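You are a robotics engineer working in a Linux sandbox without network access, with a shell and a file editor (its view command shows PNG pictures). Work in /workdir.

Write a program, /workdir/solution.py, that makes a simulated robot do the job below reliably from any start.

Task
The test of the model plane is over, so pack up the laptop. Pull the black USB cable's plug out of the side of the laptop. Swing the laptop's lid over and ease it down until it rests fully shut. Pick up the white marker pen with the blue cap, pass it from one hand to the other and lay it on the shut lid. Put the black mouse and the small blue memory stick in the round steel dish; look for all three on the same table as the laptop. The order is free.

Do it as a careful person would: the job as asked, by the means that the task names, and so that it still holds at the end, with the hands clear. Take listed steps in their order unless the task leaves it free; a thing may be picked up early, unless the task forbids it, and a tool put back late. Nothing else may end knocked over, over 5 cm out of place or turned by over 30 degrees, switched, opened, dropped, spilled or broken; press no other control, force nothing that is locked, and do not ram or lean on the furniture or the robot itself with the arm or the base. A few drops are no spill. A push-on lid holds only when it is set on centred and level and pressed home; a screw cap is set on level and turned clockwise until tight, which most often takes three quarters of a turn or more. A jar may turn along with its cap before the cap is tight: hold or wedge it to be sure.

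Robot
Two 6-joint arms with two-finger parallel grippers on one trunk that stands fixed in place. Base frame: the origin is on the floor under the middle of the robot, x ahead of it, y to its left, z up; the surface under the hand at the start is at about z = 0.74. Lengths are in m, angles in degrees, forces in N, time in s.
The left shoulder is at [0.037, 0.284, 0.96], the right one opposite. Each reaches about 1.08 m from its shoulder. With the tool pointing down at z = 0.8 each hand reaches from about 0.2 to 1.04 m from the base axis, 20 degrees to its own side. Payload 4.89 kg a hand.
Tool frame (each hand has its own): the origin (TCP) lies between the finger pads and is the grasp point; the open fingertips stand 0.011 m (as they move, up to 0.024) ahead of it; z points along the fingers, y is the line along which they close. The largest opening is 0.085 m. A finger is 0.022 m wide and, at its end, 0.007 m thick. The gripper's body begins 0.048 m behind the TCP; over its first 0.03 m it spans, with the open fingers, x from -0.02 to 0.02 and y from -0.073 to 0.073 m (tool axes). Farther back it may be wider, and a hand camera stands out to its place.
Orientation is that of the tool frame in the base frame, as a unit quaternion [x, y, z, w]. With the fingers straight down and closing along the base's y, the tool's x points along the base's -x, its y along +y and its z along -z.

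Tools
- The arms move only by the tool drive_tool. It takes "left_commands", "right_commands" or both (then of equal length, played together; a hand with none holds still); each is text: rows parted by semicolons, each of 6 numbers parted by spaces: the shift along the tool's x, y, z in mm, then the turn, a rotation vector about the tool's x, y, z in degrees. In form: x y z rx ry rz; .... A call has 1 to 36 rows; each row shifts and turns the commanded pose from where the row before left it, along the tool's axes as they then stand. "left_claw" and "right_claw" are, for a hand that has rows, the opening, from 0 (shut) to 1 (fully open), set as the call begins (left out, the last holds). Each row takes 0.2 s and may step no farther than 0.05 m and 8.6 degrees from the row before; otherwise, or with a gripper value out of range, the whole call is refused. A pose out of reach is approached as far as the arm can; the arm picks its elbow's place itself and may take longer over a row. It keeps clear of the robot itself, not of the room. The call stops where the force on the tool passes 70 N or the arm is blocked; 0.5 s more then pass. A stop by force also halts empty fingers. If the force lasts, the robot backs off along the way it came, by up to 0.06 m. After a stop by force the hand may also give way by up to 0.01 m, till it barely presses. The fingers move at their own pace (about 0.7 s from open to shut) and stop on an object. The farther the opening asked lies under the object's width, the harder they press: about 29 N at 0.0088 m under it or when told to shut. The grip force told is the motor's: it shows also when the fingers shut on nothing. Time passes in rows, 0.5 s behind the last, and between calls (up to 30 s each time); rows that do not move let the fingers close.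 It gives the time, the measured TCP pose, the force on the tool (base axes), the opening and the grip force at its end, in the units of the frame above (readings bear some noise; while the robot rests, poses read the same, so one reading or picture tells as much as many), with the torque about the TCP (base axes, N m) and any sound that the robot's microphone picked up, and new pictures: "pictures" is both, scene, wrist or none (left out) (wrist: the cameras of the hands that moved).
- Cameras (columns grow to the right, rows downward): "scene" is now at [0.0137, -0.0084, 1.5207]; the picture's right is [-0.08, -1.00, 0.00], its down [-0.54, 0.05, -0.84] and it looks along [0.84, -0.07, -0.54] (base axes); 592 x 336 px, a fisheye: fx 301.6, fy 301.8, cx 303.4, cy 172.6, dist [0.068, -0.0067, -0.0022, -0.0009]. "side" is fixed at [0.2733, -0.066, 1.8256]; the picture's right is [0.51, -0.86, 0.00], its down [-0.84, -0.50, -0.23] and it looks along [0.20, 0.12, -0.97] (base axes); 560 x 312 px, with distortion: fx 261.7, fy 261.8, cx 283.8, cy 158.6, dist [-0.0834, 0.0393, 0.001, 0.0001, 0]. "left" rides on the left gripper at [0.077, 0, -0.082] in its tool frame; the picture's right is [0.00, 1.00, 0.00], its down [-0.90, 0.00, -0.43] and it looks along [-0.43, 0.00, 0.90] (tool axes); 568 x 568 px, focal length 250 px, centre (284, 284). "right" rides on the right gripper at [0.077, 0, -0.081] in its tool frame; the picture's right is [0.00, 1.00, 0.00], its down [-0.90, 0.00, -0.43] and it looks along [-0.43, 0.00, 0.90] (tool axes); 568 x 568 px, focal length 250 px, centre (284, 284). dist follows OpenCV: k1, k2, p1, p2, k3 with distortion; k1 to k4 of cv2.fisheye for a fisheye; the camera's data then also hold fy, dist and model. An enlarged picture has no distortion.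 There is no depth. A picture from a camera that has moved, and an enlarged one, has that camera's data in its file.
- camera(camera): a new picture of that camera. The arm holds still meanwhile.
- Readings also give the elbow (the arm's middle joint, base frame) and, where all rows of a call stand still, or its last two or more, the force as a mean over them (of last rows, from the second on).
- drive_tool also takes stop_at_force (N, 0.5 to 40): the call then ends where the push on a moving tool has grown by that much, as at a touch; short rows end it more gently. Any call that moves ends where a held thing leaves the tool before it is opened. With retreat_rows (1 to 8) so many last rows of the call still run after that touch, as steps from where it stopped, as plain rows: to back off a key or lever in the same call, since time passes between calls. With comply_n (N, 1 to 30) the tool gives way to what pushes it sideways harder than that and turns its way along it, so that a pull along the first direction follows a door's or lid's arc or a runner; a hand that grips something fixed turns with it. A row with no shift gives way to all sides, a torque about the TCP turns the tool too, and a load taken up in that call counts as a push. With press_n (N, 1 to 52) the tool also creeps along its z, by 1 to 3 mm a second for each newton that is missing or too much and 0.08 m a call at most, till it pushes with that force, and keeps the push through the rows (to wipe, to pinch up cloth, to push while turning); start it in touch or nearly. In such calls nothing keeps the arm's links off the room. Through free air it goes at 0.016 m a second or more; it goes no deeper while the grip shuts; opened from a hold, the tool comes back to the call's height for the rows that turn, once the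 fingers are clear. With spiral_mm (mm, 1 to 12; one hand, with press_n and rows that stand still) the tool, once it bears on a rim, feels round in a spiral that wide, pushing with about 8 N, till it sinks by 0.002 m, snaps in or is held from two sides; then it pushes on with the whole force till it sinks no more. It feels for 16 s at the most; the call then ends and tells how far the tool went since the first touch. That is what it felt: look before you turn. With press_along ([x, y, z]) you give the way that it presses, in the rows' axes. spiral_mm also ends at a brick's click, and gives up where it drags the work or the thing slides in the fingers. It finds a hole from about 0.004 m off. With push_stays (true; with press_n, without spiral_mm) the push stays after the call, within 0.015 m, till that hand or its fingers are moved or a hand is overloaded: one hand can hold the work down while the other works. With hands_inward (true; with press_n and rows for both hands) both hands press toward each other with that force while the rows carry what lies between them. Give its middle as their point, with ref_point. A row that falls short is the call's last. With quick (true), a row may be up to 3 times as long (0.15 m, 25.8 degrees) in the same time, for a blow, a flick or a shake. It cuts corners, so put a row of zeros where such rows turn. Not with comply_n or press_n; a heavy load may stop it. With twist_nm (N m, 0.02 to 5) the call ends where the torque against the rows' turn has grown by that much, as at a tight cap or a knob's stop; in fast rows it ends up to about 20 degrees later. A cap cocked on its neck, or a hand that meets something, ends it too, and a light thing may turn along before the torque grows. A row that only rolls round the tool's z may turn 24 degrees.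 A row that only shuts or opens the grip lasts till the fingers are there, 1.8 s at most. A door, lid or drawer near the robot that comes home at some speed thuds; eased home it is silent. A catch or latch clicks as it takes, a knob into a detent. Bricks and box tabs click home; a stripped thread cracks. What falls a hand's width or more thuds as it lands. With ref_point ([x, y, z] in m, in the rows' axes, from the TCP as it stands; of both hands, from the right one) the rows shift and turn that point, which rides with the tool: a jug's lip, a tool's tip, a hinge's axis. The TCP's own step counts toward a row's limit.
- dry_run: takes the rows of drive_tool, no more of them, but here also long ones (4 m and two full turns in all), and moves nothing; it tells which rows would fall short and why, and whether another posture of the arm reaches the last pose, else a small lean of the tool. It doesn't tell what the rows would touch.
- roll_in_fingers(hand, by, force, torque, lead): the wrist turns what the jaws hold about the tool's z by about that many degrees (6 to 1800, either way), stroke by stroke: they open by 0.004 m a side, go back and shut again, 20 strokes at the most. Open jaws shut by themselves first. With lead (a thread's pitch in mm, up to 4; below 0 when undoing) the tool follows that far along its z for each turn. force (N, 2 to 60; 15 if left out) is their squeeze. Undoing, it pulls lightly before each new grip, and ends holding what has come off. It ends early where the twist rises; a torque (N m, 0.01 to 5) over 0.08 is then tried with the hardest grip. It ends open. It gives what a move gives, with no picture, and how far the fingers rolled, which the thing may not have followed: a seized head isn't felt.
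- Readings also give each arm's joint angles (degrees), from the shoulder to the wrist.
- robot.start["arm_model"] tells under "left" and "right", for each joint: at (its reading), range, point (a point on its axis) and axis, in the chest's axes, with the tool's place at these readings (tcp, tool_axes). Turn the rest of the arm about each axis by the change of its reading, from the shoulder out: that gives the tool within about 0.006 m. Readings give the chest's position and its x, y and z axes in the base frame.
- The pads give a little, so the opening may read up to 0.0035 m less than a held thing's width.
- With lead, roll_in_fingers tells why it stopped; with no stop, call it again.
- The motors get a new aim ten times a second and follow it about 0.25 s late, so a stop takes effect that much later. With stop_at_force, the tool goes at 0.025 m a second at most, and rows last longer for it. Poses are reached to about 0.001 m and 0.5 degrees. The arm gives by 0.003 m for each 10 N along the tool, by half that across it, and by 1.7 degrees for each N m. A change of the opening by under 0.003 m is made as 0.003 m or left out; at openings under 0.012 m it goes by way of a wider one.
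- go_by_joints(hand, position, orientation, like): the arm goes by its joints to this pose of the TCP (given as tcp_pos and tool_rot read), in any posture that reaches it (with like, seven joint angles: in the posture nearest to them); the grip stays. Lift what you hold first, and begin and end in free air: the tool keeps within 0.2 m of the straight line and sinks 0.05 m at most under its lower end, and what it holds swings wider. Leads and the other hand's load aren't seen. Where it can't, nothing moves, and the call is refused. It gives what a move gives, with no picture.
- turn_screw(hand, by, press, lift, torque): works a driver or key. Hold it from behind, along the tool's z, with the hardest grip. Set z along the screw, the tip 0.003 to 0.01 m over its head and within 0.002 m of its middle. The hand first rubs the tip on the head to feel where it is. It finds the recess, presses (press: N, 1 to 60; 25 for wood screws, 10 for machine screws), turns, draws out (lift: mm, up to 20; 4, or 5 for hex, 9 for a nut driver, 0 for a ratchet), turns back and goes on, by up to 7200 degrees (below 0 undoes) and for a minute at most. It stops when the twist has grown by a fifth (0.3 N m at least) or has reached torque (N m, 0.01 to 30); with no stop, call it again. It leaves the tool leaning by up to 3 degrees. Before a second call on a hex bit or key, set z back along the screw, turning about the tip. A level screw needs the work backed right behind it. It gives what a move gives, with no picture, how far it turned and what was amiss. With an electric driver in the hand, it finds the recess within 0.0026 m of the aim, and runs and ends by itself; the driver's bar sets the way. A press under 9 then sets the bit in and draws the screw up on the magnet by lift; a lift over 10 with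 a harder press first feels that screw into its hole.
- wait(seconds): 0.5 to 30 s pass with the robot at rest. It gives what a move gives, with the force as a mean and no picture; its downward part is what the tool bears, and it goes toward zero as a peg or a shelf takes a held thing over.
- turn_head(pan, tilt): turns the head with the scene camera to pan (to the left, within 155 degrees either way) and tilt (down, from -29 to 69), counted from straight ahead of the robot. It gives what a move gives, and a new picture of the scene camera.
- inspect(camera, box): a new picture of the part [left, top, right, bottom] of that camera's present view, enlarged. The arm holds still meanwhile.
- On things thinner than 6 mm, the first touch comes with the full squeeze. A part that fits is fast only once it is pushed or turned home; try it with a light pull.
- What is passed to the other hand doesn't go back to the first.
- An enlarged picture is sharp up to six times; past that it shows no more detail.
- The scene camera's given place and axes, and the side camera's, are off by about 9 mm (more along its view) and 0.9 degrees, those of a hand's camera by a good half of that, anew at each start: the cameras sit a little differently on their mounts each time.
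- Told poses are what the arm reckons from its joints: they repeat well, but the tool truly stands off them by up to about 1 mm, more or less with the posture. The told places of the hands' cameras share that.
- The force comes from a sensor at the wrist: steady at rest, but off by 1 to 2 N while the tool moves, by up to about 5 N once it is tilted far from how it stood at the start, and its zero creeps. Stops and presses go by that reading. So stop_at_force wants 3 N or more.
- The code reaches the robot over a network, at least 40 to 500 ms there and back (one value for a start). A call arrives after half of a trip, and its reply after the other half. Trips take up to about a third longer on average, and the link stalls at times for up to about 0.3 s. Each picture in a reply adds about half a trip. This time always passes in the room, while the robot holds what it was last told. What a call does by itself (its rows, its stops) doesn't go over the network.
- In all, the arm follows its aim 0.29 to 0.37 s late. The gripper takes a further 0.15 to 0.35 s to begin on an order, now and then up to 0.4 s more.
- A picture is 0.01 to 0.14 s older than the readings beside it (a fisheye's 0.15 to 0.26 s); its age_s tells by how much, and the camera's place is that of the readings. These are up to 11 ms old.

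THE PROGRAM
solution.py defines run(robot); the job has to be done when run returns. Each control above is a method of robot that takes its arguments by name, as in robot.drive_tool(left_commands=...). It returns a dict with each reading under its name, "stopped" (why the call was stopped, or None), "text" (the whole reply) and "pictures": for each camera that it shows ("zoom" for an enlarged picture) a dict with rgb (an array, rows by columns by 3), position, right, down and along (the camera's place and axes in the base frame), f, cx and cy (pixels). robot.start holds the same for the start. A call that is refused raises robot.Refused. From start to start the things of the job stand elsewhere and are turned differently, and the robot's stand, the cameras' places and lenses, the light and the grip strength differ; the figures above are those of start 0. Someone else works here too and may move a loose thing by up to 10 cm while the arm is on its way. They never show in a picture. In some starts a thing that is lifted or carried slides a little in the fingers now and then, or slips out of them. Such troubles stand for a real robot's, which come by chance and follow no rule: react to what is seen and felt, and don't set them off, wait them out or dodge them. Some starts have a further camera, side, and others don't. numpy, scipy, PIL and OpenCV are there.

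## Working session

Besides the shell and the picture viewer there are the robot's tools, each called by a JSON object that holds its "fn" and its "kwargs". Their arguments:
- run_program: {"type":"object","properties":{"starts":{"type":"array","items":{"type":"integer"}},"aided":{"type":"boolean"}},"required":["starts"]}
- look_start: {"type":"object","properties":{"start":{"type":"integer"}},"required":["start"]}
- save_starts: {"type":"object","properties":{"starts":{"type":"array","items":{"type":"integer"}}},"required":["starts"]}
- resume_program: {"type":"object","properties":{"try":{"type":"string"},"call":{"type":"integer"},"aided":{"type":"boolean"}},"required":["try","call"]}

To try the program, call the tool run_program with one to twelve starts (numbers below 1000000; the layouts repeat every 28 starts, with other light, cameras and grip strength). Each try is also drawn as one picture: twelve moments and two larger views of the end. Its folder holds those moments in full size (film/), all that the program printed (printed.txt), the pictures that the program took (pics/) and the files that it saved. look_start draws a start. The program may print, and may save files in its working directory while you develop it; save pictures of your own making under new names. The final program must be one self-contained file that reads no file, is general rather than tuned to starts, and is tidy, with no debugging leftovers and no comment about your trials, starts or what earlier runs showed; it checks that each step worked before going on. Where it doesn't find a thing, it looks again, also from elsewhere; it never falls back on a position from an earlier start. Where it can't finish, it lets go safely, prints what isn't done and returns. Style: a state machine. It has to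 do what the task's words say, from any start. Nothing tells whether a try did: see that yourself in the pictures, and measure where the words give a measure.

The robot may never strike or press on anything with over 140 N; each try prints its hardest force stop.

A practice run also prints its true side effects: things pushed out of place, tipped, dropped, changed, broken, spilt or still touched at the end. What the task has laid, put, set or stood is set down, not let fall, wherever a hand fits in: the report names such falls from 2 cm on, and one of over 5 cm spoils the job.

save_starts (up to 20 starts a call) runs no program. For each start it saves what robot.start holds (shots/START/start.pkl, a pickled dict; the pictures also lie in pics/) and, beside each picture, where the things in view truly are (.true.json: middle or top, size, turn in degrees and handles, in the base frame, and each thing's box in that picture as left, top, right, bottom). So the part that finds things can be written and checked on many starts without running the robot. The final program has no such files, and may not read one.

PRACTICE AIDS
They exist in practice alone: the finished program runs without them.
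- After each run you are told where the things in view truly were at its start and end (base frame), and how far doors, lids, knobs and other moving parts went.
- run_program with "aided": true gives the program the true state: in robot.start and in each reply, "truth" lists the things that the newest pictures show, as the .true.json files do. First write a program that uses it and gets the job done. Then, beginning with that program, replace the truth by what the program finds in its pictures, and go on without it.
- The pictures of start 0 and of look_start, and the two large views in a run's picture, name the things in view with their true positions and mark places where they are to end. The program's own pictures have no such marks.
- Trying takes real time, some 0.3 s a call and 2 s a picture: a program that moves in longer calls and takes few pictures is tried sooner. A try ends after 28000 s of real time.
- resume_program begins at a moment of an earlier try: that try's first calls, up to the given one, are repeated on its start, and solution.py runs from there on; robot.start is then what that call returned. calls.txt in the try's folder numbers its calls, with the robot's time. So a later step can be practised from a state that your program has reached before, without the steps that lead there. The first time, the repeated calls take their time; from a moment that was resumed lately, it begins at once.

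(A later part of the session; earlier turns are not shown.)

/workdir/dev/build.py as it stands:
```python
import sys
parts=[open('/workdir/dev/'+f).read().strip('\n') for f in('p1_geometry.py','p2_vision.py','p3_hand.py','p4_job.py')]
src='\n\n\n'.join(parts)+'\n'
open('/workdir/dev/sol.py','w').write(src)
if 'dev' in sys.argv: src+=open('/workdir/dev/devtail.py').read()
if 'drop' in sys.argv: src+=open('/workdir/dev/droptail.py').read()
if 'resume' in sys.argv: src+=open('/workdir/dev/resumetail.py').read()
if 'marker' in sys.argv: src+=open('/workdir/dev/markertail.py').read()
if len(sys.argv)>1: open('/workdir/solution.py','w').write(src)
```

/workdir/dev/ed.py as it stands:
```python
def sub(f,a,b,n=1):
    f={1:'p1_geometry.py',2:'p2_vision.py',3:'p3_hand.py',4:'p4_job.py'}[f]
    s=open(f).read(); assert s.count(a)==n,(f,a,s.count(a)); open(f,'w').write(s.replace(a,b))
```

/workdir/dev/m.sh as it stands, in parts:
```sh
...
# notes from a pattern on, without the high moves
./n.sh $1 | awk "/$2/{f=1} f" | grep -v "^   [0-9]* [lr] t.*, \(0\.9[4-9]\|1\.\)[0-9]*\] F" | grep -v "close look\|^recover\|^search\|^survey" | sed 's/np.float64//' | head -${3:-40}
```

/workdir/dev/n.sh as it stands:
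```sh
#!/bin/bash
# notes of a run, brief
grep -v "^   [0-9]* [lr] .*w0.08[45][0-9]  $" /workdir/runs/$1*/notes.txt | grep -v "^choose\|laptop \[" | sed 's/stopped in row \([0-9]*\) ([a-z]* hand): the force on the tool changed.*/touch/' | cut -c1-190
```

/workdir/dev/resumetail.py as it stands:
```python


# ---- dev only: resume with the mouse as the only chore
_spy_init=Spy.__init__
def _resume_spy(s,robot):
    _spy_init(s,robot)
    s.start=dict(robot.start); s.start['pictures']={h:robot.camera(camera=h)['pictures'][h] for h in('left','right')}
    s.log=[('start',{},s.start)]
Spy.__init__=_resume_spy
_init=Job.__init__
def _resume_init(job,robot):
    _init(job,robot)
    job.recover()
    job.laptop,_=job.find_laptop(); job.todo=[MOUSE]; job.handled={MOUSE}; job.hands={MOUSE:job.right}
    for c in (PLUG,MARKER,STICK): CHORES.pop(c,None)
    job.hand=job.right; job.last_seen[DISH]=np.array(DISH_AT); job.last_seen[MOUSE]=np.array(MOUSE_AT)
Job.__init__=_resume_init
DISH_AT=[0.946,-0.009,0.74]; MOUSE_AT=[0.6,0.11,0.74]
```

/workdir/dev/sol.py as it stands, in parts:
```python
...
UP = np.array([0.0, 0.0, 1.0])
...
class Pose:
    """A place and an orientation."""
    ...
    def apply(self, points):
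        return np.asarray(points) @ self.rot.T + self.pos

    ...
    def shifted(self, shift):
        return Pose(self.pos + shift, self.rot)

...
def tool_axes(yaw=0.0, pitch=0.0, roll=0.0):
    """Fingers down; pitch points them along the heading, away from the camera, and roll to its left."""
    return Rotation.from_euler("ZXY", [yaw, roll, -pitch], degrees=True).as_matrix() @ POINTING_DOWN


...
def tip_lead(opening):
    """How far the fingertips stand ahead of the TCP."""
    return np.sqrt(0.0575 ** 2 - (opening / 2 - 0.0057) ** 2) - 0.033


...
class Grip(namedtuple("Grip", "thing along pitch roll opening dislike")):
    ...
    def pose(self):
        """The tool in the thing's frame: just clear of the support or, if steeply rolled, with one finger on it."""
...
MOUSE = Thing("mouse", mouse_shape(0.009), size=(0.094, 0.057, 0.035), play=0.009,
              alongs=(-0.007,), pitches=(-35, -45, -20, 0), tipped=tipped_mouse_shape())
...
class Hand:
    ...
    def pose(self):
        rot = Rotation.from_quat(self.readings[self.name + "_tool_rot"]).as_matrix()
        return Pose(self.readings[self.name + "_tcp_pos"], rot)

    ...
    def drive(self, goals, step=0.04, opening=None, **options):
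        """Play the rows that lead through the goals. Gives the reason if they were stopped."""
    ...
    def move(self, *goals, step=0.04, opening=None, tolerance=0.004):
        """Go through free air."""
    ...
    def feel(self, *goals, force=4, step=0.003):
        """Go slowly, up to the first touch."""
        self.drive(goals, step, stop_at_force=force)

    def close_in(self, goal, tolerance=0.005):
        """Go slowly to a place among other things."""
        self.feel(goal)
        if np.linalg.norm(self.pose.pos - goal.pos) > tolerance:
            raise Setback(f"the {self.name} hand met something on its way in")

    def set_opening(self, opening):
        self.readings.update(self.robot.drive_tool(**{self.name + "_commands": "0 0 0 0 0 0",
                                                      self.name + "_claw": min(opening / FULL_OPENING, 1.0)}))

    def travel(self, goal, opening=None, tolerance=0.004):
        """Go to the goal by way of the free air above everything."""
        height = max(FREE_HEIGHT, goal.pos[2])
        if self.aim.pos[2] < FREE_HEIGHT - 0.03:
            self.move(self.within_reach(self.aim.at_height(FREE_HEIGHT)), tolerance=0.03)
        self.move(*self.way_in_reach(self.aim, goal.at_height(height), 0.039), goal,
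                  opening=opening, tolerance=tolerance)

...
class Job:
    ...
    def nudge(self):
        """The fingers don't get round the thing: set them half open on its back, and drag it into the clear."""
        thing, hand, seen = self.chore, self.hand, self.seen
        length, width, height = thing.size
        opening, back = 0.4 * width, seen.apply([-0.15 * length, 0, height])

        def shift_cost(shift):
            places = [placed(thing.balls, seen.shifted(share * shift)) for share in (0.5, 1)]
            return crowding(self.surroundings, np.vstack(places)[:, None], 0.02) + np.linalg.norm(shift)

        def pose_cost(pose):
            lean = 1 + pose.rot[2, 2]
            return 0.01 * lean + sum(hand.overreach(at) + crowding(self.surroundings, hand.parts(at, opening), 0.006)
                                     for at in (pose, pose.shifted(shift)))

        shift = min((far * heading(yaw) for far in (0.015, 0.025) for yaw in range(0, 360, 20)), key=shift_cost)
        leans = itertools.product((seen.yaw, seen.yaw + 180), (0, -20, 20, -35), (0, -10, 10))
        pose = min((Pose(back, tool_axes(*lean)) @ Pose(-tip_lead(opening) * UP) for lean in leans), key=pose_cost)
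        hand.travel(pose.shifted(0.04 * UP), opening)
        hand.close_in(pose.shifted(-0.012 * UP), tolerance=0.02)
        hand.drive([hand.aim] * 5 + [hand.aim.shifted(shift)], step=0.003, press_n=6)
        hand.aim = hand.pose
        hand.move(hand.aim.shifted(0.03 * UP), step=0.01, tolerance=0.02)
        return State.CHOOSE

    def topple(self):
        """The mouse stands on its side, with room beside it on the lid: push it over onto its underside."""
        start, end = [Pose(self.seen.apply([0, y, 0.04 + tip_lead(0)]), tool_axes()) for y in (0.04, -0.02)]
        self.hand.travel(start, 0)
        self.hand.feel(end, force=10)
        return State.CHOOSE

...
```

{"fn": "run_program", "kwargs": {"starts": [213,214,215,220,222,224,226]}}

```text
start 213: the program ran to its end; ended at 946 s after 394 calls; force stops 0; side effects: none; picture: runs/032_start213/film.png
truly, at the start (base frame, m): large data plug middle [0.663, -0.067, 0.748], turned 0.0 degrees; laptop lid middle [0.737, 0.103, 0.859], turned to 108.0 degrees (shut 0.0, open 130.0); marker pen middle [0.57, 0.3, 0.749], turned -180.0 degrees; laptop middle [0.595, 0.103, 0.747], turned 90.0 degrees; wireless mouse middle [0.536, -0.191, 0.758], turned 69.0 degrees; dish top [1.025, -0.052, 0.754], turned -179.0 degrees; usb stick middle [0.5, -0.29, 0.744], turned 90.0 degrees; steel parts dish middle [1.025, -0.052, 0.761], turned -179.0 degrees; soldering station plug middle [0.522, 0.4, 0.818], turned 90.0 degrees; soldering station middle [0.685, 0.4, 0.786], turned 90.0 degrees; ctrl key middle [0.585, 0.235, 0.756], slid to -0.0 (shut 0.0, open 0.001); shift key middle [0.606, 0.225, 0.756], slid to -0.0 (shut 0.0, open 0.001); fn key middle [0.585, 0.215, 0.756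], slid to -0.0 (shut 0.0, open 0.001); caps key middle [0.625, 0.23, 0.756], slid to -0.0 (shut 0.0, open 0.001); left mouse button middle [0.535, -0.165, 0.764], slid to -0.0 (shut 0.0, open 0.001); right mouse button middle [0.554, -0.172, 0.764], slid to -0.0 (shut 0.0, open 0.001)
truly, at the end (base frame, m): large data plug middle [0.663, -0.067, 0.748], turned 0.0 degrees; laptop lid middle [0.595, 0.104, 0.76], turned to -0.0 degrees (shut 0.0, open 130.0); marker pen middle [0.57, 0.3, 0.749], turned -180.0 degrees; laptop middle [0.595, 0.104, 0.747], turned 90.0 degrees; wireless mouse middle [1.012, -0.043, 0.772], turned 37.0 degrees; dish top [1.025, -0.053, 0.754], turned -178.0 degrees; usb stick middle [1.032, -0.092, 0.758], turned -142.0 degrees; steel parts dish middle [1.025, -0.053, 0.761], turned -178.0 degrees; long cross-head screwdriver middle [0.499, -0.433, 0.748], turned 98.0 degrees; short flat screwdriver middle [0.512, -0.441, 0.747], turned 98.0 degrees; short cross-head screwdriver middle [0.522, -0.435, 0.747], turned 98.0 degrees; hot glue gun cord middle [0.594, 0.634, 0.748]; narrow flat screwdriver middle [0.532, -0.426, 0.748], turned 98.0 degrees; wide flat screwdriver middle [0.544, -0.424, 0.748], turned 98.0 degrees; screwdriver case middle [0.519, -0.424, 0.747], turned 98.0 degrees; left aileron middle [0.607, -0.415, 0.768], turned to -0.0 degrees (shut 0.0, open 30.0)
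truly, parts that move: laptop lid turns from 0 (shut) to 130 (open) degrees: 108 at the start, -0 to 108 on the way, -0 at the end; ctrl key slides from 0 (shut) to 1 (open) mm: -0 at the start, -0 to -0 on the way, -0 at the end; shift key slides from 0 (shut) to 1 (open) mm: -0 at the start, -0 to -0 on the way, -0 at the end; fn key slides from 0 (shut) to 1 (open) mm: -0 at the start, -0 to -0 on the way, -0 at the end; caps key slides from 0 (shut) to 1 (open) mm: -0 at the start, -0 to -0 on the way, -0 at the end; left mouse button slides from 0 (shut) to 1 (open) mm: -0 at the start, -0 to -0 on the way, -0 at the end; right mouse button slides from 0 (shut) to 1 (open) mm: -0 at the start, -0 to -0 on the way, -0 at the end; tab key slides from 0 (shut) to 1 (open) mm: -0 at the start, -0 to -0 on the way, -0 at the end
FETCH: TEST drop of memory stick at 0.48 roll 0
GRASP: the memory stick no longer lies where it was
STOW: TEST drop of memory stick at 0.61 roll -25
FETCH: TEST drop of mouse at 0.25 roll 0
STOW: TEST drop of mouse at 0.74 roll 0
The laptop is packed up.

start 214: the program ran to its end; ended at 731 s after 368 calls; force stops 0; side effects: none; picture: runs/032_start214/film.png
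truly, at the start (base frame, m): large data plug middle [0.613, -0.067, 0.748], turned 0.0 degrees; laptop lid middle [0.687, 0.103, 0.859], turned to 108.0 degrees (shut 0.0, open 130.0); marker pen middle [0.475, 0.316, 0.749], turned 4.0 degrees; laptop middle [0.545, 0.103, 0.747], turned 90.0 degrees; wireless mouse middle [0.486, -0.191, 0.758], turned 69.0 degrees; dish top [1.005, -0.045, 0.754], turned 89.0 degrees; usb stick middle [0.45, -0.29, 0.744], turned 90.0 degrees; steel parts dish middle [1.005, -0.045, 0.761], turned 89.0 degrees; soldering station plug middle [0.472, 0.4, 0.818], turned 90.0 degrees; right mouse button middle [0.504, -0.172, 0.764], slid to -0.0 (shut 0.0, open 0.001); left mouse button middle [0.485, -0.165, 0.764], slid to -0.0 (shut 0.0, open 0.001); mouse wheel middle [0.496, -0.166, 0.761], turned to -0.0 degrees (shut 0.0, open 360.0); soldering station middle [0.635, 0.4, 0.786], turned 90.0 degrees; servo power cable middle [0.571, -0.172, 0.746]; usb data cable middle [0.595, -0.166, 0.746]
truly, at the end (base frame, m): large data plug middle [0.613, -0.067, 0.748], turned 0.0 degrees; laptop lid middle [0.545, 0.104, 0.76], turned to -0.0 degrees (shut 0.0, open 130.0); marker pen middle [0.475, 0.316, 0.749], turned 4.0 degrees; laptop middle [0.545, 0.104, 0.747], turned 90.0 degrees; wireless mouse middle [0.99, -0.034, 0.772], turned 38.0 degrees; dish top [1.005, -0.045, 0.754], turned 89.0 degrees; usb stick middle [1.022, -0.076, 0.758], turned 39.0 degrees; steel parts dish middle [1.005, -0.045, 0.761], turned 89.0 degrees; soldering station plug middle [0.472, 0.4, 0.818], turned 90.0 degrees; hot glue gun cord middle [0.544, 0.634, 0.748]; short flat screwdriver middle [0.462, -0.441, 0.747], turned 98.0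 degrees; long cross-head screwdriver middle [0.449, -0.433, 0.748], turned 98.0 degrees; short cross-head screwdriver middle [0.472, -0.435, 0.747], turned 98.0 degrees; narrow flat screwdriver middle [0.482, -0.426, 0.748], turned 98.0 degrees; wide flat screwdriver middle [0.494, -0.424, 0.748], turned 98.0 degrees; left aileron middle [0.557, -0.415, 0.768], turned to -0.0 degrees (shut 0.0, open 30.0)
truly, parts that move: laptop lid turns from 0 (shut) to 130 (open) degrees: 108 at the start, -0 to 108 on the way, -0 at the end; right mouse button slides from 0 (shut) to 1 (open) mm: -0 at the start, -0 to -0 on the way, -0 at the end; left mouse button slides from 0 (shut) to 1 (open) mm: -0 at the start, -0 to -0 on the way, -0 at the end; mouse wheel turns from 0 (shut) to 360 (open) degrees: -0 at the start, -0 to -0 on the way, -0 at the end; left aileron turns from 0 (shut) to 30 (open) degrees: -0 at the start, -0 to -0 on the way, -0 at the end; screwdriver case lid turns from 0 (shut) to 180 (open) degrees: 180 at the start, 180 to 180 on the way, 180 at the end; multimeter dial turns from -60 (shut) to 60 (open) degrees: -60 at the start, -60 to -60 on the way, -60 at the end; seven key slides from 0 (shut) to 1 (open) mm: -0 at the start, -0 to -0 on the way, -0 at the end
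FETCH: TEST drop of memory stick at 0.52 roll -25
STOW: TEST drop of memory stick at 0.76 roll -25
GRASP: the memory stick no longer lies where it was
FETCH: TEST drop of mouse at 0.65 roll 0
STOW: TEST drop of mouse at 0.73 roll 0
The laptop is packed up.

start 215: the program ran to its end; ended at 1297 s after 630 calls; force stops 0; side effects: usb stick on the floor; usb stick was dropped, not set down; usb stick was let fall 73 cm into its place; picture: runs/032_start215/film.png
truly, at the start (base frame, m): large data plug middle [0.533, -0.081, 0.748], turned -9.0 degrees; laptop lid middle [0.632, 0.076, 0.859], turned to 108.1 degrees (shut 0.0, open 130.0); marker pen middle [0.52, 0.3, 0.749], turned -180.0 degrees; laptop middle [0.492, 0.098, 0.747], turned 81.0 degrees; wireless mouse middle [0.486, -0.191, 0.758], turned 69.0 degrees; dish top [0.96, -0.065, 0.754], turned 90.0 degrees; usb stick middle [0.45, -0.29, 0.744], turned 90.0 degrees; steel parts dish middle [0.96, -0.065, 0.761], turned 90.0 degrees; soldering station plug middle [0.472, 0.4, 0.818], turned 90.0 degrees; soldering station middle [0.635, 0.4, 0.786], turned 90.0 degrees; caps key middle [0.541, 0.218, 0.756], slid to -0.0 (shut 0.0, open 0.001); tab key middle [0.561, 0.218, 0.756], slid to -0.0 (shut 0.0, open 0.001); ctrl key middle [0.503, 0.23, 0.756], slid to -0.0 (shut 0.0, open 0.001); esc key middle [0.58, 0.22, 0.756], slid to -0.0 (shut 0.0, open 0.001); shift key middle [0.522, 0.216, 0.756], slid to -0.0 (shut 0.0, open 0.001); one key middle [0.577, 0.201, 0.756], slid to -0.0 (shut 0.0, open 0.001)
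truly, at the end (base frame, m): large data plug middle [0.533, -0.081, 0.748], turned -9.0 degrees; laptop lid middle [0.492, 0.098, 0.76], turned to -0.0 degrees (shut 0.0, open 130.0); marker pen middle [0.52, 0.3, 0.749], turned -180.0 degrees; laptop middle [0.492, 0.098, 0.747], turned 81.0 degrees; wireless mouse middle [0.965, -0.086, 0.772], turned 37.0 degrees; dish top [0.96, -0.066, 0.754], turned 90.0 degrees; usb stick middle [0.352, -0.295, 0.004], turned -51.0 degrees; steel parts dish middle [0.96, -0.066, 0.761], turned 90.0 degrees; hot glue gun cord middle [0.544, 0.634, 0.748]; short flat screwdriver middle [0.462, -0.441, 0.747], turned 98.0 degrees; long cross-head screwdriver middle [0.449, -0.433, 0.748], turned 98.0 degrees; short cross-head screwdriver middle [0.472, -0.435, 0.747], turned 98.0 degrees; narrow flat screwdriver middle [0.482, -0.426, 0.748], turned 98.0 degrees; wide flat screwdriver middle [0.494, -0.424, 0.748], turned 98.0 degrees; left aileron middle [0.557, -0.415, 0.768], turned to -0.0 degrees (shut 0.0, open 30.0); screwdriver case middle [0.469, -0.424, 0.747], turned 98.0 degrees
truly, parts that move: laptop lid turns from 0 (shut) to 130 (open) degrees: 108.1 at the start, -0 to 108.1 on the way, -0 at the end; caps key slides from 0 (shut) to 1 (open) mm: -0 at the start, -0 to -0 on the way, -0 at the end; tab key slides from 0 (shut) to 1 (open) mm: -0 at the start, -0 to -0 on the way, -0 at the end; ctrl key slides from 0 (shut) to 1 (open) mm: -0 at the start, -0 to -0 on the way, -0 at the end; esc key slides from 0 (shut) to 1 (open) mm: -0 at the start, -0 to -0 on the way, -0 at the end; shift key slides from 0 (shut) to 1 (open) mm: -0 at the start, -0 to -0 on the way, -0 at the end; one key slides from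 0 (shut) to 1 (open) mm: -0 at the start, -0 to -0 on the way, -0 at the end; left aileron turns from 0 (shut) to 30 (open) degrees: -0 at the start, -0 to -0 on the way, -0 at the end
FETCH: TEST drop of memory stick at 0.41 roll 0
SURVEY: a closer look does not confirm the memory stick
SURVEY: a closer look does not confirm the memory stick
SURVEY: a closer look does not confirm the memory stick
NUDGE: the right hand fell short of its goal
GRASP: the right hand fell short of its goal
NUDGE: the right hand fell short of its goal
GRASP: the right hand fell short of its goal
NUDGE: the right hand fell short of its goal
FETCH: TEST drop of mouse at 0.27 roll 0
STOW: TEST drop of mouse at 0.28 roll 0
Not done: put the memory stick in the dish.

start 220: the program ran to its end; ended at 585 s after 290 calls; force stops 0; side effects: none; picture: runs/032_start220/film.png
truly, at the start (base frame, m): large data plug middle [0.546, -0.091, 0.748], turned -2.0 degrees; laptop lid middle [0.627, 0.076, 0.859], turned to 108.1 degrees (shut 0.0, open 130.0); marker pen middle [0.407, 0.312, 0.749], turned 15.0 degrees; laptop middle [0.485, 0.082, 0.747], turned 88.0 degrees; wireless mouse middle [0.436, -0.191, 0.758], turned 69.0 degrees; dish top [0.964, -0.058, 0.754], turned -105.0 degrees; usb stick middle [0.4, -0.29, 0.744], turned 90.0 degrees; steel parts dish middle [0.964, -0.058, 0.761], turned -105.0 degrees; small data plug middle [0.612, -0.229, 0.754], turned -159.0 degrees; cross servo horn middle [0.57, -0.208, 0.742], turned 112.0 degrees; right mouse button middle [0.454, -0.172, 0.764], slid to -0.0 (shut 0.0, open 0.001); left aileron middle [0.507, -0.415, 0.768], turned to -0.0 degrees (shut 0.0, open 30.0); soldering station plug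 middle [0.422, 0.4, 0.818], turned 90.0 degrees; usb data cable middle [0.536, -0.179, 0.745]; servo power cable middle [0.521, -0.172, 0.747]; cross servo horn middle [0.599, -0.182, 0.742], turned 130.0 degrees
truly, at the end (base frame, m): large data plug middle [0.546, -0.091, 0.748], turned -2.0 degrees; laptop lid middle [0.485, 0.082, 0.76], turned to -0.0 degrees (shut 0.0, open 130.0); marker pen middle [0.407, 0.312, 0.749], turned 15.0 degrees; laptop middle [0.485, 0.082, 0.747], turned 88.0 degrees; wireless mouse middle [0.948, -0.05, 0.772], turned 37.0 degrees; dish top [0.964, -0.058, 0.754], turned -105.0 degrees; usb stick middle [0.983, -0.09, 0.758], turned -142.0 degrees; steel parts dish middle [0.964, -0.058, 0.761], turned -105.0 degrees; soldering station plug middle [0.422, 0.4, 0.818], turned 90.0 degrees; hot glue gun cord middle [0.494, 0.634, 0.748]; soldering iron middle [0.615, 0.52, 0.785], turned -180.0 degrees; rudder middle [0.715, -0.541, 0.834], turned to 0.0 degrees (shut 0.0, open 30.0); left aileron middle [0.507, -0.415, 0.768], turned to -0.0 degrees (shut 0.0, open 30.0); short flat screwdriver middle [0.412, -0.441, 0.747], turned 98.0 degrees; short cross-head screwdriver middle [0.422, -0.435, 0.747], turned 98.0 degrees; narrow flat screwdriver middle [0.432, -0.426, 0.748], turned 98.0 degrees
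truly, parts that move: laptop lid turns from 0 (shut) to 130 (open) degrees: 108.1 at the start, -0 to 108.1 on the way, -0 at the end; right mouse button slides from 0 (shut) to 1 (open) mm: -0 at the start, -0 to -0 on the way, -0 at the end; left aileron turns from 0 (shut) to 30 (open) degrees: -0 at the start, -0 to -0 on the way, -0 at the end; rudder turns from 0 (shut) to 30 (open) degrees: 0 at the start, 0 to 0 on the way, 0 at the end; left elevator turns from 0 (shut) to 30 (open) degrees: -0 at the start, -0 to -0 on the way, -0 at the end; multimeter dial turns from -60 (shut) to 60 (open) degrees: -60 at the start, -60 to -60 on the way, -60 at the end; seven key slides from 0 (shut) to 1 (open) mm: -0 at the start, -0 to -0 on the way, -0 at the end; space key slides from 0 (shut) to 1 (open) mm: -0 at the start, -0 to -0 on the way, -0 at the end
FETCH: TEST drop of memory stick at 0.19 roll 0
STOW: TEST drop of memory stick at 0.34 roll 0
FETCH: TEST drop of mouse at 0.19 roll 0
STOW: TEST drop of mouse at 0.25 roll 0
The laptop is packed up.

start 222: the program ran to its end; ended at 1083 s after 508 calls; force stops 0; side effects: mouse tipped; picture: runs/032_start222/film.png
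truly, at the start (base frame, m): large data plug middle [0.613, -0.067, 0.748], turned 0.0 degrees; laptop lid middle [0.687, 0.103, 0.859], turned to 108.0 degrees (shut 0.0, open 130.0); marker pen middle [0.502, 0.483, 0.749], turned -74.0 degrees; laptop middle [0.545, 0.103, 0.747], turned 90.0 degrees; wireless mouse middle [0.486, -0.191, 0.758], turned 69.0 degrees; dish top [0.993, -0.064, 0.754], turned 6.0 degrees; usb stick middle [0.45, -0.29, 0.744], turned 90.0 degrees; steel parts dish middle [0.993, -0.064, 0.761], turned 6.0 degrees; soldering station plug middle [0.472, 0.4, 0.818], turned 90.0 degrees; ctrl key middle [0.535, 0.235, 0.756], slid to -0.0 (shut 0.0, open 0.001); fn key middle [0.535, 0.215, 0.756], slid to -0.0 (shut 0.0, open 0.001); right mouse button middle [0.504, -0.172, 0.764], slid to -0.0 (shut 0.0, open 0.001); shift key middle [0.556, 0.225, 0.756], slid to -0.0 (shut 0.0, open 0.001); menu key middle [0.535, 0.196, 0.756], slid to -0.0 (shut 0.0, open 0.001); caps key middle [0.575, 0.23, 0.756], slid to -0.0 (shut 0.0, open 0.001); small data plug middle [0.662, -0.229, 0.754], turned -159.0 degrees
truly, at the end (base frame, m): large data plug middle [0.614, -0.067, 0.748], turned 0.0 degrees; laptop lid middle [0.545, 0.104, 0.76], turned to -0.0 degrees (shut 0.0, open 130.0); marker pen middle [0.502, 0.483, 0.749], turned -74.0 degrees; laptop middle [0.545, 0.104, 0.747], turned 90.0 degrees; wireless mouse middle [0.541, 0.046, 0.787], turned -88.0 degrees; dish top [0.993, -0.064, 0.754], turned 6.0 degrees; usb stick middle [1.012, -0.094, 0.758], turned 37.0 degrees; steel parts dish middle [0.993, -0.064, 0.761], turned 6.0 degrees; hot glue gun plug middle [0.472, 0.65, 0.818], turned 90.0 degrees; soldering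 station plug middle [0.472, 0.4, 0.818], turned 90.0 degrees; hot glue gun cord middle [0.544, 0.634, 0.748]; short flat screwdriver middle [0.462, -0.441, 0.747], turned 98.0 degrees; long cross-head screwdriver middle [0.449, -0.433, 0.748], turned 98.0 degrees; short cross-head screwdriver middle [0.472, -0.435, 0.747], turned 98.0 degrees; narrow flat screwdriver middle [0.482, -0.426, 0.748], turned 98.0 degrees; wide flat screwdriver middle [0.494, -0.424, 0.748], turned 98.0 degrees
truly, parts that move: laptop lid turns from 0 (shut) to 130 (open) degrees: 108 at the start, -0 to 108 on the way, -0 at the end; ctrl key slides from 0 (shut) to 1 (open) mm: -0 at the start, -0 to -0 on the way, -0 at the end; fn key slides from 0 (shut) to 1 (open) mm: -0 at the start, -0 to -0 on the way, -0 at the end; right mouse button slides from 0 (shut) to 1 (open) mm: -0 at the start, -0 to 0.9 on the way, -0 at the end; shift key slides from 0 (shut) to 1 (open) mm: -0 at the start, -0 to -0 on the way, -0 at the end; menu key slides from 0 (shut) to 1 (open) mm: -0 at the start, -0 to -0 on the way, -0 at the end; caps key slides from 0 (shut) to 1 (open) mm: -0 at the start, -0 to -0 on the way, -0 at the end; letter z key slides from 0 (shut) to 1 (open) mm: -0 at the start, -0 to -0 on the way, -0 at the end
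FETCH: TEST drop of memory stick at 0.44 roll 0
STOW: TEST drop of memory stick at 0.28 roll -25
FETCH: TEST drop of mouse at 0.55 roll 0
STOW: TEST drop of mouse at 0.26 roll 0
Not done: put the mouse in the dish.

start 224: the program ran to its end; ended at 594 s after 288 calls; force stops 0; side effects: none; picture: runs/032_start224/film.png
truly, at the start (base frame, m): large data plug middle [0.53, -0.073, 0.748], turned -6.0 degrees; laptop lid middle [0.621, 0.089, 0.859], turned to 108.1 degrees (shut 0.0, open 130.0); marker pen middle [0.47, 0.3, 0.749], turned -180.0 degrees; laptop middle [0.48, 0.104, 0.747], turned 84.0 degrees; wireless mouse middle [0.436, -0.191, 0.758], turned 69.0 degrees; dish top [0.91, -0.065, 0.754], turned 90.0 degrees; usb stick middle [0.4, -0.29, 0.744], turned 90.0 degrees; steel parts dish middle [0.91, -0.065, 0.761], turned 90.0 degrees; letter a key middle [0.521, 0.2, 0.756], slid to -0.0 (shut 0.0, open 0.001); letter q key middle [0.54, 0.204, 0.756], slid to -0.0 (shut 0.0, open 0.001); letter s key middle [0.519, 0.181, 0.756], slid to -0.0 (shut 0.0, open 0.001); letter w key middle [0.538, 0.185, 0.756], slid to -0.0 (shut 0.0, open 0.001); letter z key middle [0.501, 0.193, 0.756], slid to -0.0 (shut 0.0, open 0.001); caps key middle [0.523, 0.226, 0.756], slid to -0.0 (shut 0.0, open 0.001); shift key middle [0.504, 0.224, 0.756], slid to -0.0 (shut 0.0, open 0.001); letter e key middle [0.536, 0.166, 0.756], slid to -0.0 (shut 0.0, open 0.001)
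truly, at the end (base frame, m): large data plug middle [0.53, -0.073, 0.748], turned -6.0 degrees; laptop lid middle [0.48, 0.104, 0.76], turned to -0.0 degrees (shut 0.0, open 130.0); marker pen middle [0.47, 0.3, 0.749], turned -180.0 degrees; laptop middle [0.48, 0.104, 0.747], turned 84.0 degrees; wireless mouse middle [0.897, -0.053, 0.772], turned -141.0 degrees; dish top [0.91, -0.065, 0.754], turned 90.0 degrees; usb stick middle [0.929, -0.097, 0.758], turned 41.0 degrees; steel parts dish middle [0.91, -0.065, 0.761], turned 90.0 degrees; soldering station plug middle [0.422, 0.4, 0.818], turned 90.0 degrees; hot glue gun cord middle [0.494, 0.634, 0.748]; soldering iron middle [0.615, 0.52, 0.785], turned -180.0 degrees; rudder middle [0.715, -0.541, 0.834], turned to 0.0 degrees (shut 0.0, open 30.0); left aileron middle [0.507, -0.415, 0.768], turned to -0.0 degrees (shut 0.0, open 30.0); short flat screwdriver middle [0.412, -0.441, 0.747], turned 98.0 degrees; short cross-head screwdriver middle [0.422, -0.435, 0.747], turned 98.0 degrees; narrow flat screwdriver middle [0.432, -0.426, 0.748], turned 98.0 degrees
truly, parts that move: laptop lid turns from 0 (shut) to 130 (open) degrees: 108.1 at the start, -0 to 108.1 on the way, -0 at the end; letter a key slides from 0 (shut) to 1 (open) mm: -0 at the start, -0 to -0 on the way, -0 at the end; letter q key slides from 0 (shut) to 1 (open) mm: -0 at the start, -0 to -0 on the way, -0 at the end; letter s key slides from 0 (shut) to 1 (open) mm: -0 at the start, -0 to -0 on the way, -0 at the end; letter w key slides from 0 (shut) to 1 (open) mm: -0 at the start, -0 to -0 on the way, -0 at the end; letter z key slides from 0 (shut) to 1 (open) mm: -0 at the start, -0 to -0 on the way, -0 at the end;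 caps key slides from 0 (shut) to 1 (open) mm: -0 at the start, -0 to -0 on the way, -0 at the end; shift key slides from 0 (shut) to 1 (open) mm: -0 at the start, -0 to -0 on the way, -0 at the end
FETCH: TEST drop of memory stick at 0.35 roll 0
STOW: TEST drop of memory stick at 0.34 roll 0
FETCH: TEST drop of mouse at 0.11 roll 0
STOW: TEST drop of mouse at 0.60 roll 0
The laptop is packed up.

start 226: the program ran to its end; ended at 668 s after 327 calls; force stops 0; side effects: none; picture: runs/032_start226/film.png
truly, at the start (base frame, m): large data plug middle [0.564, -0.117, 0.748], turned 0.0 degrees; laptop lid middle [0.637, 0.054, 0.859], turned to 108.0 degrees (shut 0.0, open 130.0); marker pen middle [0.47, 0.25, 0.749], turned -180.0 degrees; laptop middle [0.495, 0.054, 0.747], turned 90.0 degrees; wireless mouse middle [0.436, -0.24, 0.758], turned 69.0 degrees; dish top [0.925, -0.108, 0.754], turned 177.0 degrees; usb stick middle [0.4, -0.34, 0.744], turned 90.0 degrees; steel parts dish middle [0.925, -0.108, 0.761], turned 177.0 degrees; soldering station plug middle [0.422, 0.35, 0.818], turned 90.0 degrees; soldering station middle [0.585, 0.35, 0.786], turned 90.0 degrees; caps key middle [0.525, 0.18, 0.756], slid to -0.0 (shut 0.0, open 0.001); tab key middle [0.544, 0.183, 0.756], slid to -0.0 (shut 0.0, open 0.001); shift key middle [0.506, 0.175, 0.756], slid to -0.0 (shut 0.0, open 0.001); ctrl key middle [0.485, 0.186, 0.756], slid to -0.0 (shut 0.0, open 0.001); esc key middle [0.563, 0.188, 0.756], slid to -0.0 (shut 0.0, open 0.001); fn key middle [0.485, 0.165, 0.756], slid to -0.0 (shut 0.0, open 0.001)
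truly, at the end (base frame, m): large data plug middle [0.564, -0.117, 0.748], turned 0.0 degrees; laptop lid middle [0.495, 0.054, 0.76], turned to -0.0 degrees (shut 0.0, open 130.0); marker pen middle [0.47, 0.25, 0.749], turned -180.0 degrees; laptop middle [0.495, 0.054, 0.747], turned 90.0 degrees; wireless mouse middle [0.91, -0.097, 0.772], turned 35.0 degrees; dish top [0.925, -0.108, 0.754], turned 177.0 degrees; usb stick middle [0.943, -0.14, 0.763], turned 36.0 degrees; steel parts dish middle [0.925, -0.108, 0.761], turned 177.0 degrees; hot glue gun plug middle [0.422, 0.6, 0.818], turned 90.0 degrees; left aileron middle [0.507, -0.465, 0.768], turned to -0.0 degrees (shut 0.0, open 30.0); hot glue gun cord middle [0.494, 0.585, 0.748]; soldering station plug middle [0.422, 0.35, 0.818], turned 90.0 degrees; short flat screwdriver middle [0.412, -0.491, 0.747], turned 98.0 degrees; short cross-head screwdriver middle [0.422, -0.485, 0.747], turned 98.0 degrees; wide flat screwdriver middle [0.444, -0.474, 0.748], turned 98.0 degrees; narrow flat screwdriver middle [0.432, -0.475, 0.748], turned 98.0 degrees
truly, parts that move: laptop lid turns from 0 (shut) to 130 (open) degrees: 108 at the start, -0 to 108 on the way, -0 at the end; caps key slides from 0 (shut) to 1 (open) mm: -0 at the start, -0 to -0 on the way, -0 at the end; tab key slides from 0 (shut) to 1 (open) mm: -0 at the start, -0 to -0 on the way, -0 at the end; shift key slides from 0 (shut) to 1 (open) mm: -0 at the start, -0 to -0 on the way, -0 at the end; ctrl key slides from 0 (shut) to 1 (open) mm: -0 at the start, -0 to -0 on the way, -0 at the end; esc key slides from 0 (shut) to 1 (open) mm: -0 at the start, -0 to -0 on the way, -0 at the end; fn key slides from 0 (shut) to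 1 (open) mm: -0 at the start, -0 to -0 on the way, -0 at the end; left aileron turns from 0 (shut) to 30 (open) degrees: -0 at the start, -0 to -0 on the way, -0 at the end
FETCH: TEST drop of memory stick at 0.34 roll 25
STOW: TEST drop of memory stick at 0.52 roll 0
STOW: the memory stick slipped out of the right hand
FETCH: TEST drop of mouse at 0.75 roll 0
STOW: TEST drop of mouse at 0.66 roll 0
The laptop is packed up.
```

```bash
cd /workdir/dev && ./n.sh 032_start222 | awk '/TEST drop of mouse/{c++} c>=2' | grep -v "^   [0-9]* [lr] t.*, \(0\.9[4-9]\|1\.\)[0-9]*\] F" | sed 's/np.float64//' | grep -v "close look" | head -60; cd ../runs; for th in "memory stick" mouse marker; do echo $th; cat 02[4-9]*/notes.txt 03*/notes.txt | awk '/^survey/{f=1} /^search/{f=0} /SETBACK/{f=0} f && /seen/{print; f=0}' | grep "seen $th" | sed 's/.* s\([01]\.[0-9]*\).*/\1/' | sort | uniq -c | tr -s ' \n' ' '; echo; done; grep -h -A1 "^survey" 02[4-9]*/notes.txt 03*/notes.txt >/dev/null;  cat 02[4-9]*/notes.txt 03*/notes.txt | awk '/^survey/{f=1} /^search/{f=0} /SETBACK/{f=0} f && /seen/{print; f=0}' | grep "stick.* s0.\(7\|8[0-4]\|6\)" | sort | uniq -c
```

```text
  SETBACK TEST drop of mouse at 0.26 roll 0
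recover call 235
   236 r t441 p[0.6712, 0.0076, 0.8264] F[2.4, 2.4, -1.5] w0.0000  
   237 r t442 p[0.6712, 0.0076, 0.8264] F[2.2, 2.4, -1.2] w0.0099  
   238 r t444 p[0.6672, -0.0067, 0.8736] F[2.2, 1.9, -0.8] w0.0099  
search call 240
  seen mouse [0.7007 0.0153 0.74  ] -16 s0.91 TIPPED
survey call 254
  seen mouse [0.7045 0.0128 0.74  ] -22 s0.91 TIPPED
grasp call 272
   274 r t545 p[0.6938, 0.0169, 0.8447] F[-0.1, -2.3, -1.7] w0.0752  
   276 r t548 p[0.6936, 0.0177, 0.8043] F[-0.3, -2.3, -1.0] w0.0752 G 
   278 r t552 p[0.6933, 0.0175, 0.7638] F[-0.7, -1.9, -2.1] w0.0752 G 
   279 ['heard: click, click']
   279 r t554 p[0.6933, 0.0179, 0.7654] F[0.1, -2.3, 2.5] w0.0333  
  grip ((0.007), -35, 0, 0.075, 0.0)
lift call 279
   280 r t556 p[0.6931, 0.0178, 0.7757] F[0.4, -2.6, -2.9] w0.0333  
fetch call 280
   281 r t564 p[0.5623, 0.0321, 0.8015] F[2.5, 2.9, -0.9] w0.0333  
   282 r t565 p[0.5466, 0.0338, 0.8015] F[2.8, 1.9, -1.4] w0.0333  
lay call 282
   283 r t566 p[0.5469, 0.0337, 0.8108] F[2.9, 2.6, -1.9] w0.0333  
   284 r t569 p[0.5477, 0.0333, 0.7878] F[3.0, 1.4, -0.1] w0.0333 G touch
   285 r t570 p[0.5477, 0.0333, 0.7878] F[3.0, 1.5, -0.2] w0.0647  
   286 r t572 p[0.5472, 0.0339, 0.8384] F[2.1, 2.1, -1.5] w0.0647  
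search call 286
  seen mouse [0.5434 0.0464 0.74  ] 88 s0.93 TIPPED
survey call 296
  seen mouse [0.5418 0.0466 0.7625] 89 s0.93 TIPPED
topple call 315
   316 r t640 p[0.5013, 0.0475, 0.827] F[1.2, 0.7, -1.3] w0.0000  
   317 r t645 p[0.5626, 0.0473, 0.8267] F[0.7, 1.1, -0.1] w0.0000 G 
search call 317
  seen mouse [0.5959 0.0413 0.74  ] 71 s0.91 TIPPED
survey call 327
  seen mouse [0.5891 0.0426 0.7625] 73 s0.93 TIPPED
grasp call 346
   347 r t716 p[0.5856, 0.0322, 0.8672] F[2.3, 2.6, -0.6] w0.0752  
   349 r t720 p[0.5843, 0.0315, 0.8276] F[2.9, 2.2, -0.4] w0.0752 G 
   351 r t724 p[0.584, 0.0314, 0.7869] F[2.6, 1.2, -0.4] w0.0752 G 
   352 ['heard: click, click, click, click']
   352 r t726 p[0.5839, 0.0305, 0.7875] F[2.0, 2.3, 3.8] w0.0327  
  grip ((0.007), -35, 0, 0.075, 0.0)
lift call 352
   353 r t727 p[0.5843, 0.0308, 0.7982] F[2.8, 1.8, -2.5] w0.0327  
fetch call 353
   354 r t729 p[0.5464, 0.0336, 0.8013] F[2.7, 2.8, -2.4] w0.0327  
lay call 354
   355 r t730 p[0.547, 0.0337, 0.8115] F[2.8, 1.8, -1.7] w0.0327  
   356 r t733 p[0.5471, 0.0328, 0.7879] F[2.9, 2.0, -0.5] w0.0327 G touch
   357 r t734 p[0.5471, 0.0329, 0.7879] F[2.3, 2.1, -0.4] w0.0647  
   358 r t736 p[0.547, 0.0328, 0.8379] F[3.3, 2.6, -0.8] w0.0647  
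search call 358
  seen mouse [0.5437 0.0459 0.74  ] 90 s0.94 TIPPED
survey call 368
  seen mouse [0.5424 0.0466 0.7625] 91 s0.93 TIPPED
topple call 387
   388 r t806 p[0.5017, 0.0462, 0.8269] F[0.8, 0.2, -0.7] w0.0000  
   389 r t810 p[0.5629, 0.0468, 0.8274] F[-0.4, -0.3, 0.8] w0.0000 G 
memory stick
 6 0.77 7 0.78 1 0.84 2 0.87 4 0.88 12 0.89 19 0.90 9 0.91 13 0.92 8 0.93 7 0.94 7 0.95 4 0.96 
mouse
 3 0.81 3 0.82 3 0.86 1 0.87 3 0.89 12 0.90 3 0.91 2 0.92 33 0.93 62 0.94 3 0.95 3 0.96 1 0.97 
marker
 1 0.89 5 0.90 10 0.91 8 0.92 13 0.93 4 0.94 
      1   seen memory stick [ 0.9719 -0.0929  0.754 ] 6 s0.84 
      1   seen memory stick [1.0117 0.2939 0.7644] 78 s0.78 
      1   seen memory stick [1.0121 0.2948 0.764 ] 78 s0.78 
      1   seen memory stick [1.0138 0.2956 0.761 ] 79 s0.78 
      1   seen memory stick [1.0142 0.2966 0.7595] 79 s0.77 
      1   seen memory stick [1.0144 0.2964 0.761 ] 78 s0.77 
      1   seen memory stick [1.0145 0.2966 0.7603] 79 s0.77 
      1   seen memory stick [1.0146 0.2969 0.7599] 78 s0.78 
      1   seen memory stick [1.0149 0.2969 0.7595] 78 s0.77 
      1   seen memory stick [1.0154 0.2975 0.7584] 78 s0.77 
      1   seen memory stick [1.0155 0.2978 0.758 ] 79 s0.78 
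      1   seen memory stick [1.0156 0.2978 0.7572] 79 s0.78 
      1   seen memory stick [1.0159 0.298  0.7572] 78 s0.78 
      1   seen memory stick [1.0161 0.298  0.7573] 78 s0.77 
```

```bash
cd /workdir/dev && python3 - <<'EOF'
from ed import sub
sub(3, '''    def set_opening(self, opening):
''','''    def drag(self, start, shift, opening):
        """Set the fingertips on a thing's top, and draw it along under a light push."""
        self.travel(start.shifted(0.04 * UP), opening)
        self.close_in(start.shifted(-0.012 * UP), tolerance=0.02)
        self.drive([self.aim] * 5 + [self.aim.shifted(shift)], step=0.003, press_n=6)
        self.aim = self.pose
        self.move(self.aim.shifted(0.03 * UP), step=0.01, tolerance=0.02)

    def set_opening(self, opening):
''')
sub(4, '''        hand.travel(pose.shifted(0.04 * UP), opening)
        hand.close_in(pose.shifted(-0.012 * UP), tolerance=0.02)
        hand.drive([hand.aim] * 5 + [hand.aim.shifted(shift)], step=0.003, press_n=6)
        hand.aim = hand.pose
        hand.move(hand.aim.shifted(0.03 * UP), step=0.01, tolerance=0.02)
''','''        hand.drag(pose, shift, opening)
''')
sub(4, '''push it over onto its underside."""
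        start, end = [Pose(self.seen.apply([0, y, 0.04 + tip_lead(0)]), tool_axes()) for y in (0.04, -0.02)]
        self.hand.travel(start, 0)
        self.hand.feel(end, force=10)
''','''tip it over onto its underside."""
        top = Pose(self.seen.apply([0, -0.008, MOUSE.size[1] + tip_lead(0)]), tool_axes())
        self.hand.drag(top, -0.04 * self.seen.rot[:, 1], 0)
''')
EOF
sed -i 's/^DISH_AT=.*/DISH_AT=[0.993,-0.064,0.74]; MOUSE_AT=[0.54,0.046,0.74]/' resumetail.py && python3 build.py dev resume
```

```text
(no output)
```

{"fn": "resume_program", "kwargs": {"try": "032_start222", "call": 286}}

```text
start 222: the program ran to its end; ended at 789 s after 93 calls; force stops 0; side effects: none; picture: runs/033_start222/film.png
truly, at the start (base frame, m): large data plug middle [0.613, -0.067, 0.748], turned 0.0 degrees; laptop lid middle [0.687, 0.103, 0.859], turned to 108.0 degrees (shut 0.0, open 130.0); marker pen middle [0.502, 0.483, 0.749], turned -74.0 degrees; laptop middle [0.545, 0.103, 0.747], turned 90.0 degrees; wireless mouse middle [0.486, -0.191, 0.758], turned 69.0 degrees; dish top [0.993, -0.064, 0.754], turned 6.0 degrees; usb stick middle [0.45, -0.29, 0.744], turned 90.0 degrees; steel parts dish middle [0.993, -0.064, 0.761], turned 6.0 degrees; soldering station plug middle [0.472, 0.4, 0.818], turned 90.0 degrees; ctrl key middle [0.535, 0.235, 0.756], slid to -0.0 (shut 0.0, open 0.001); fn key middle [0.535, 0.215, 0.756], slid to -0.0 (shut 0.0, open 0.001); right mouse button middle [0.504, -0.172, 0.764], slid to -0.0 (shut 0.0, open 0.001); shift key middle [0.556, 0.225, 0.756], slid to -0.0 (shut 0.0, open 0.001); menu key middle [0.535, 0.196, 0.756], slid to -0.0 (shut 0.0, open 0.001); caps key middle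 [0.575, 0.23, 0.756], slid to -0.0 (shut 0.0, open 0.001); small data plug middle [0.662, -0.229, 0.754], turned -159.0 degrees
truly, at the end (base frame, m): large data plug middle [0.613, -0.067, 0.748], turned 0.0 degrees; laptop lid middle [0.545, 0.104, 0.76], turned to -0.0 degrees (shut 0.0, open 130.0); marker pen middle [0.502, 0.483, 0.749], turned -74.0 degrees; laptop middle [0.545, 0.104, 0.747], turned 90.0 degrees; wireless mouse middle [0.996, -0.073, 0.777], turned -143.0 degrees; dish top [0.993, -0.064, 0.754], turned 6.0 degrees; usb stick middle [1.013, -0.095, 0.758], turned 36.0 degrees; steel parts dish middle [0.993, -0.064, 0.761], turned 6.0 degrees; hot glue gun plug middle [0.472, 0.65, 0.818], turned 90.0 degrees; soldering station plug middle [0.472, 0.4, 0.818], turned 90.0 degrees; hot glue gun cord middle [0.544, 0.634, 0.748]; short flat screwdriver middle [0.462, -0.441, 0.747], turned 98.0 degrees; long cross-head screwdriver middle [0.449, -0.433, 0.748], turned 98.0 degrees; short cross-head screwdriver middle [0.472, -0.435, 0.747], turned 98.0 degrees; narrow flat screwdriver middle [0.482, -0.426, 0.748], turned 98.0 degrees; wide flat screwdriver middle [0.494, -0.424, 0.748], turned 98.0 degrees
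truly, parts that move: laptop lid turns from 0 (shut) to 130 (open) degrees: 108 at the start, -0 to 108 on the way, -0 at the end; ctrl key slides from 0 (shut) to 1 (open) mm: -0 at the start, -0 to -0 on the way, -0 at the end; fn key slides from 0 (shut) to 1 (open) mm: -0 at the start, -0 to -0 on the way, -0 at the end; right mouse button slides from 0 (shut) to 1 (open) mm: -0 at the start, -0 to 0.9 on the way, -0 at the end; shift key slides from 0 (shut) to 1 (open) mm: -0 at the start, -0 to -0 on the way, -0 at the end; menu key slides from 0 (shut) to 1 (open) mm: -0 at the start, -0 to -0 on the way, -0 at the end; caps key slides from 0 (shut) to 1 (open) mm: -0 at the start, -0 to -0 on the way, -0 at the end; letter z key slides from 0 (shut) to 1 (open) mm: -0 at the start, -0 to -0 on the way, -0 at the end
The laptop is packed up.
```

```bash
cd /workdir/dev && ./n.sh 033_start222 | grep -v "^   [0-9]* [lr] t.*, \(0\.9[4-9]\|1\.\)[0-9]*\] F" | sed 's/np.float64//' | grep -v "close look" | head -36
```

```text
   1 r t574 p[0.547, 0.0341, 0.8382] F[2.4, 1.9, -1.2] w0.0736  
   2 r t575 p[0.5471, 0.019, 0.8856] F[2.6, 2.8, -1.2] w0.0739  
search call 7
  seen mouse [0.544  0.0455 0.74  ] 88 s0.93 TIPPED
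survey call 17
  seen mouse [0.5419 0.0468 0.7625] 88 s0.93 TIPPED
topple call 38
   39 r t668 p[0.5503, 0.0466, 0.8842] F[0.9, 0.2, -0.4] w0.0000  
   40 r t672 p[0.5504, 0.0466, 0.8418] F[-0.1, 0.2, 0.0] w0.0000 G touch
   41 r t677 p[0.5909, 0.0462, 0.8398] F[1.7, 1.1, 3.5] w0.0000  
   42 r t678 p[0.5908, 0.0456, 0.8685] F[1.0, 0.6, -0.4] w0.0000  
search call 42
  seen mouse [0.6007 0.0438 0.7625] -90 s0.92 
survey call 52
  seen mouse [0.6009 0.0456 0.7625] -90 s0.93 
grasp call 71
   72 r t745 p[0.6001, 0.0483, 0.8673] F[2.5, 2.4, -0.5] w0.0749  
   74 r t749 p[0.5989, 0.0472, 0.8271] F[1.9, 2.3, -1.0] w0.0749 G 
   76 r t752 p[0.5994, 0.0477, 0.7867] F[4.1, 2.5, -1.0] w0.0749 G 
   77 r t754 p[0.5994, 0.0476, 0.7869] F[3.8, 2.7, -0.3] w0.0571  
  grip ((-0.007), -35, 0, 0.075, 0.0)
lift call 77
   78 r t756 p[0.599, 0.0473, 0.7988] F[2.2, 2.6, -1.3] w0.0571  
fetch call 78
stow call 78
   79 r t760 p[1.0014, -0.0789, 0.8215] F[2.6, 0.7, -1.8] w0.0571  
   81 r t764 p[1.0019, -0.0777, 0.7875] F[1.5, 0.7, -0.5] w0.0571 G touch
   82 r t765 p[1.0019, -0.0777, 0.7876] F[1.9, 0.4, -1.3] w0.0667  
   83 r t767 p[1.0017, -0.0778, 0.8375] F[2.0, 0.2, -2.3] w0.0667  
verify call 83
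review call 86
```

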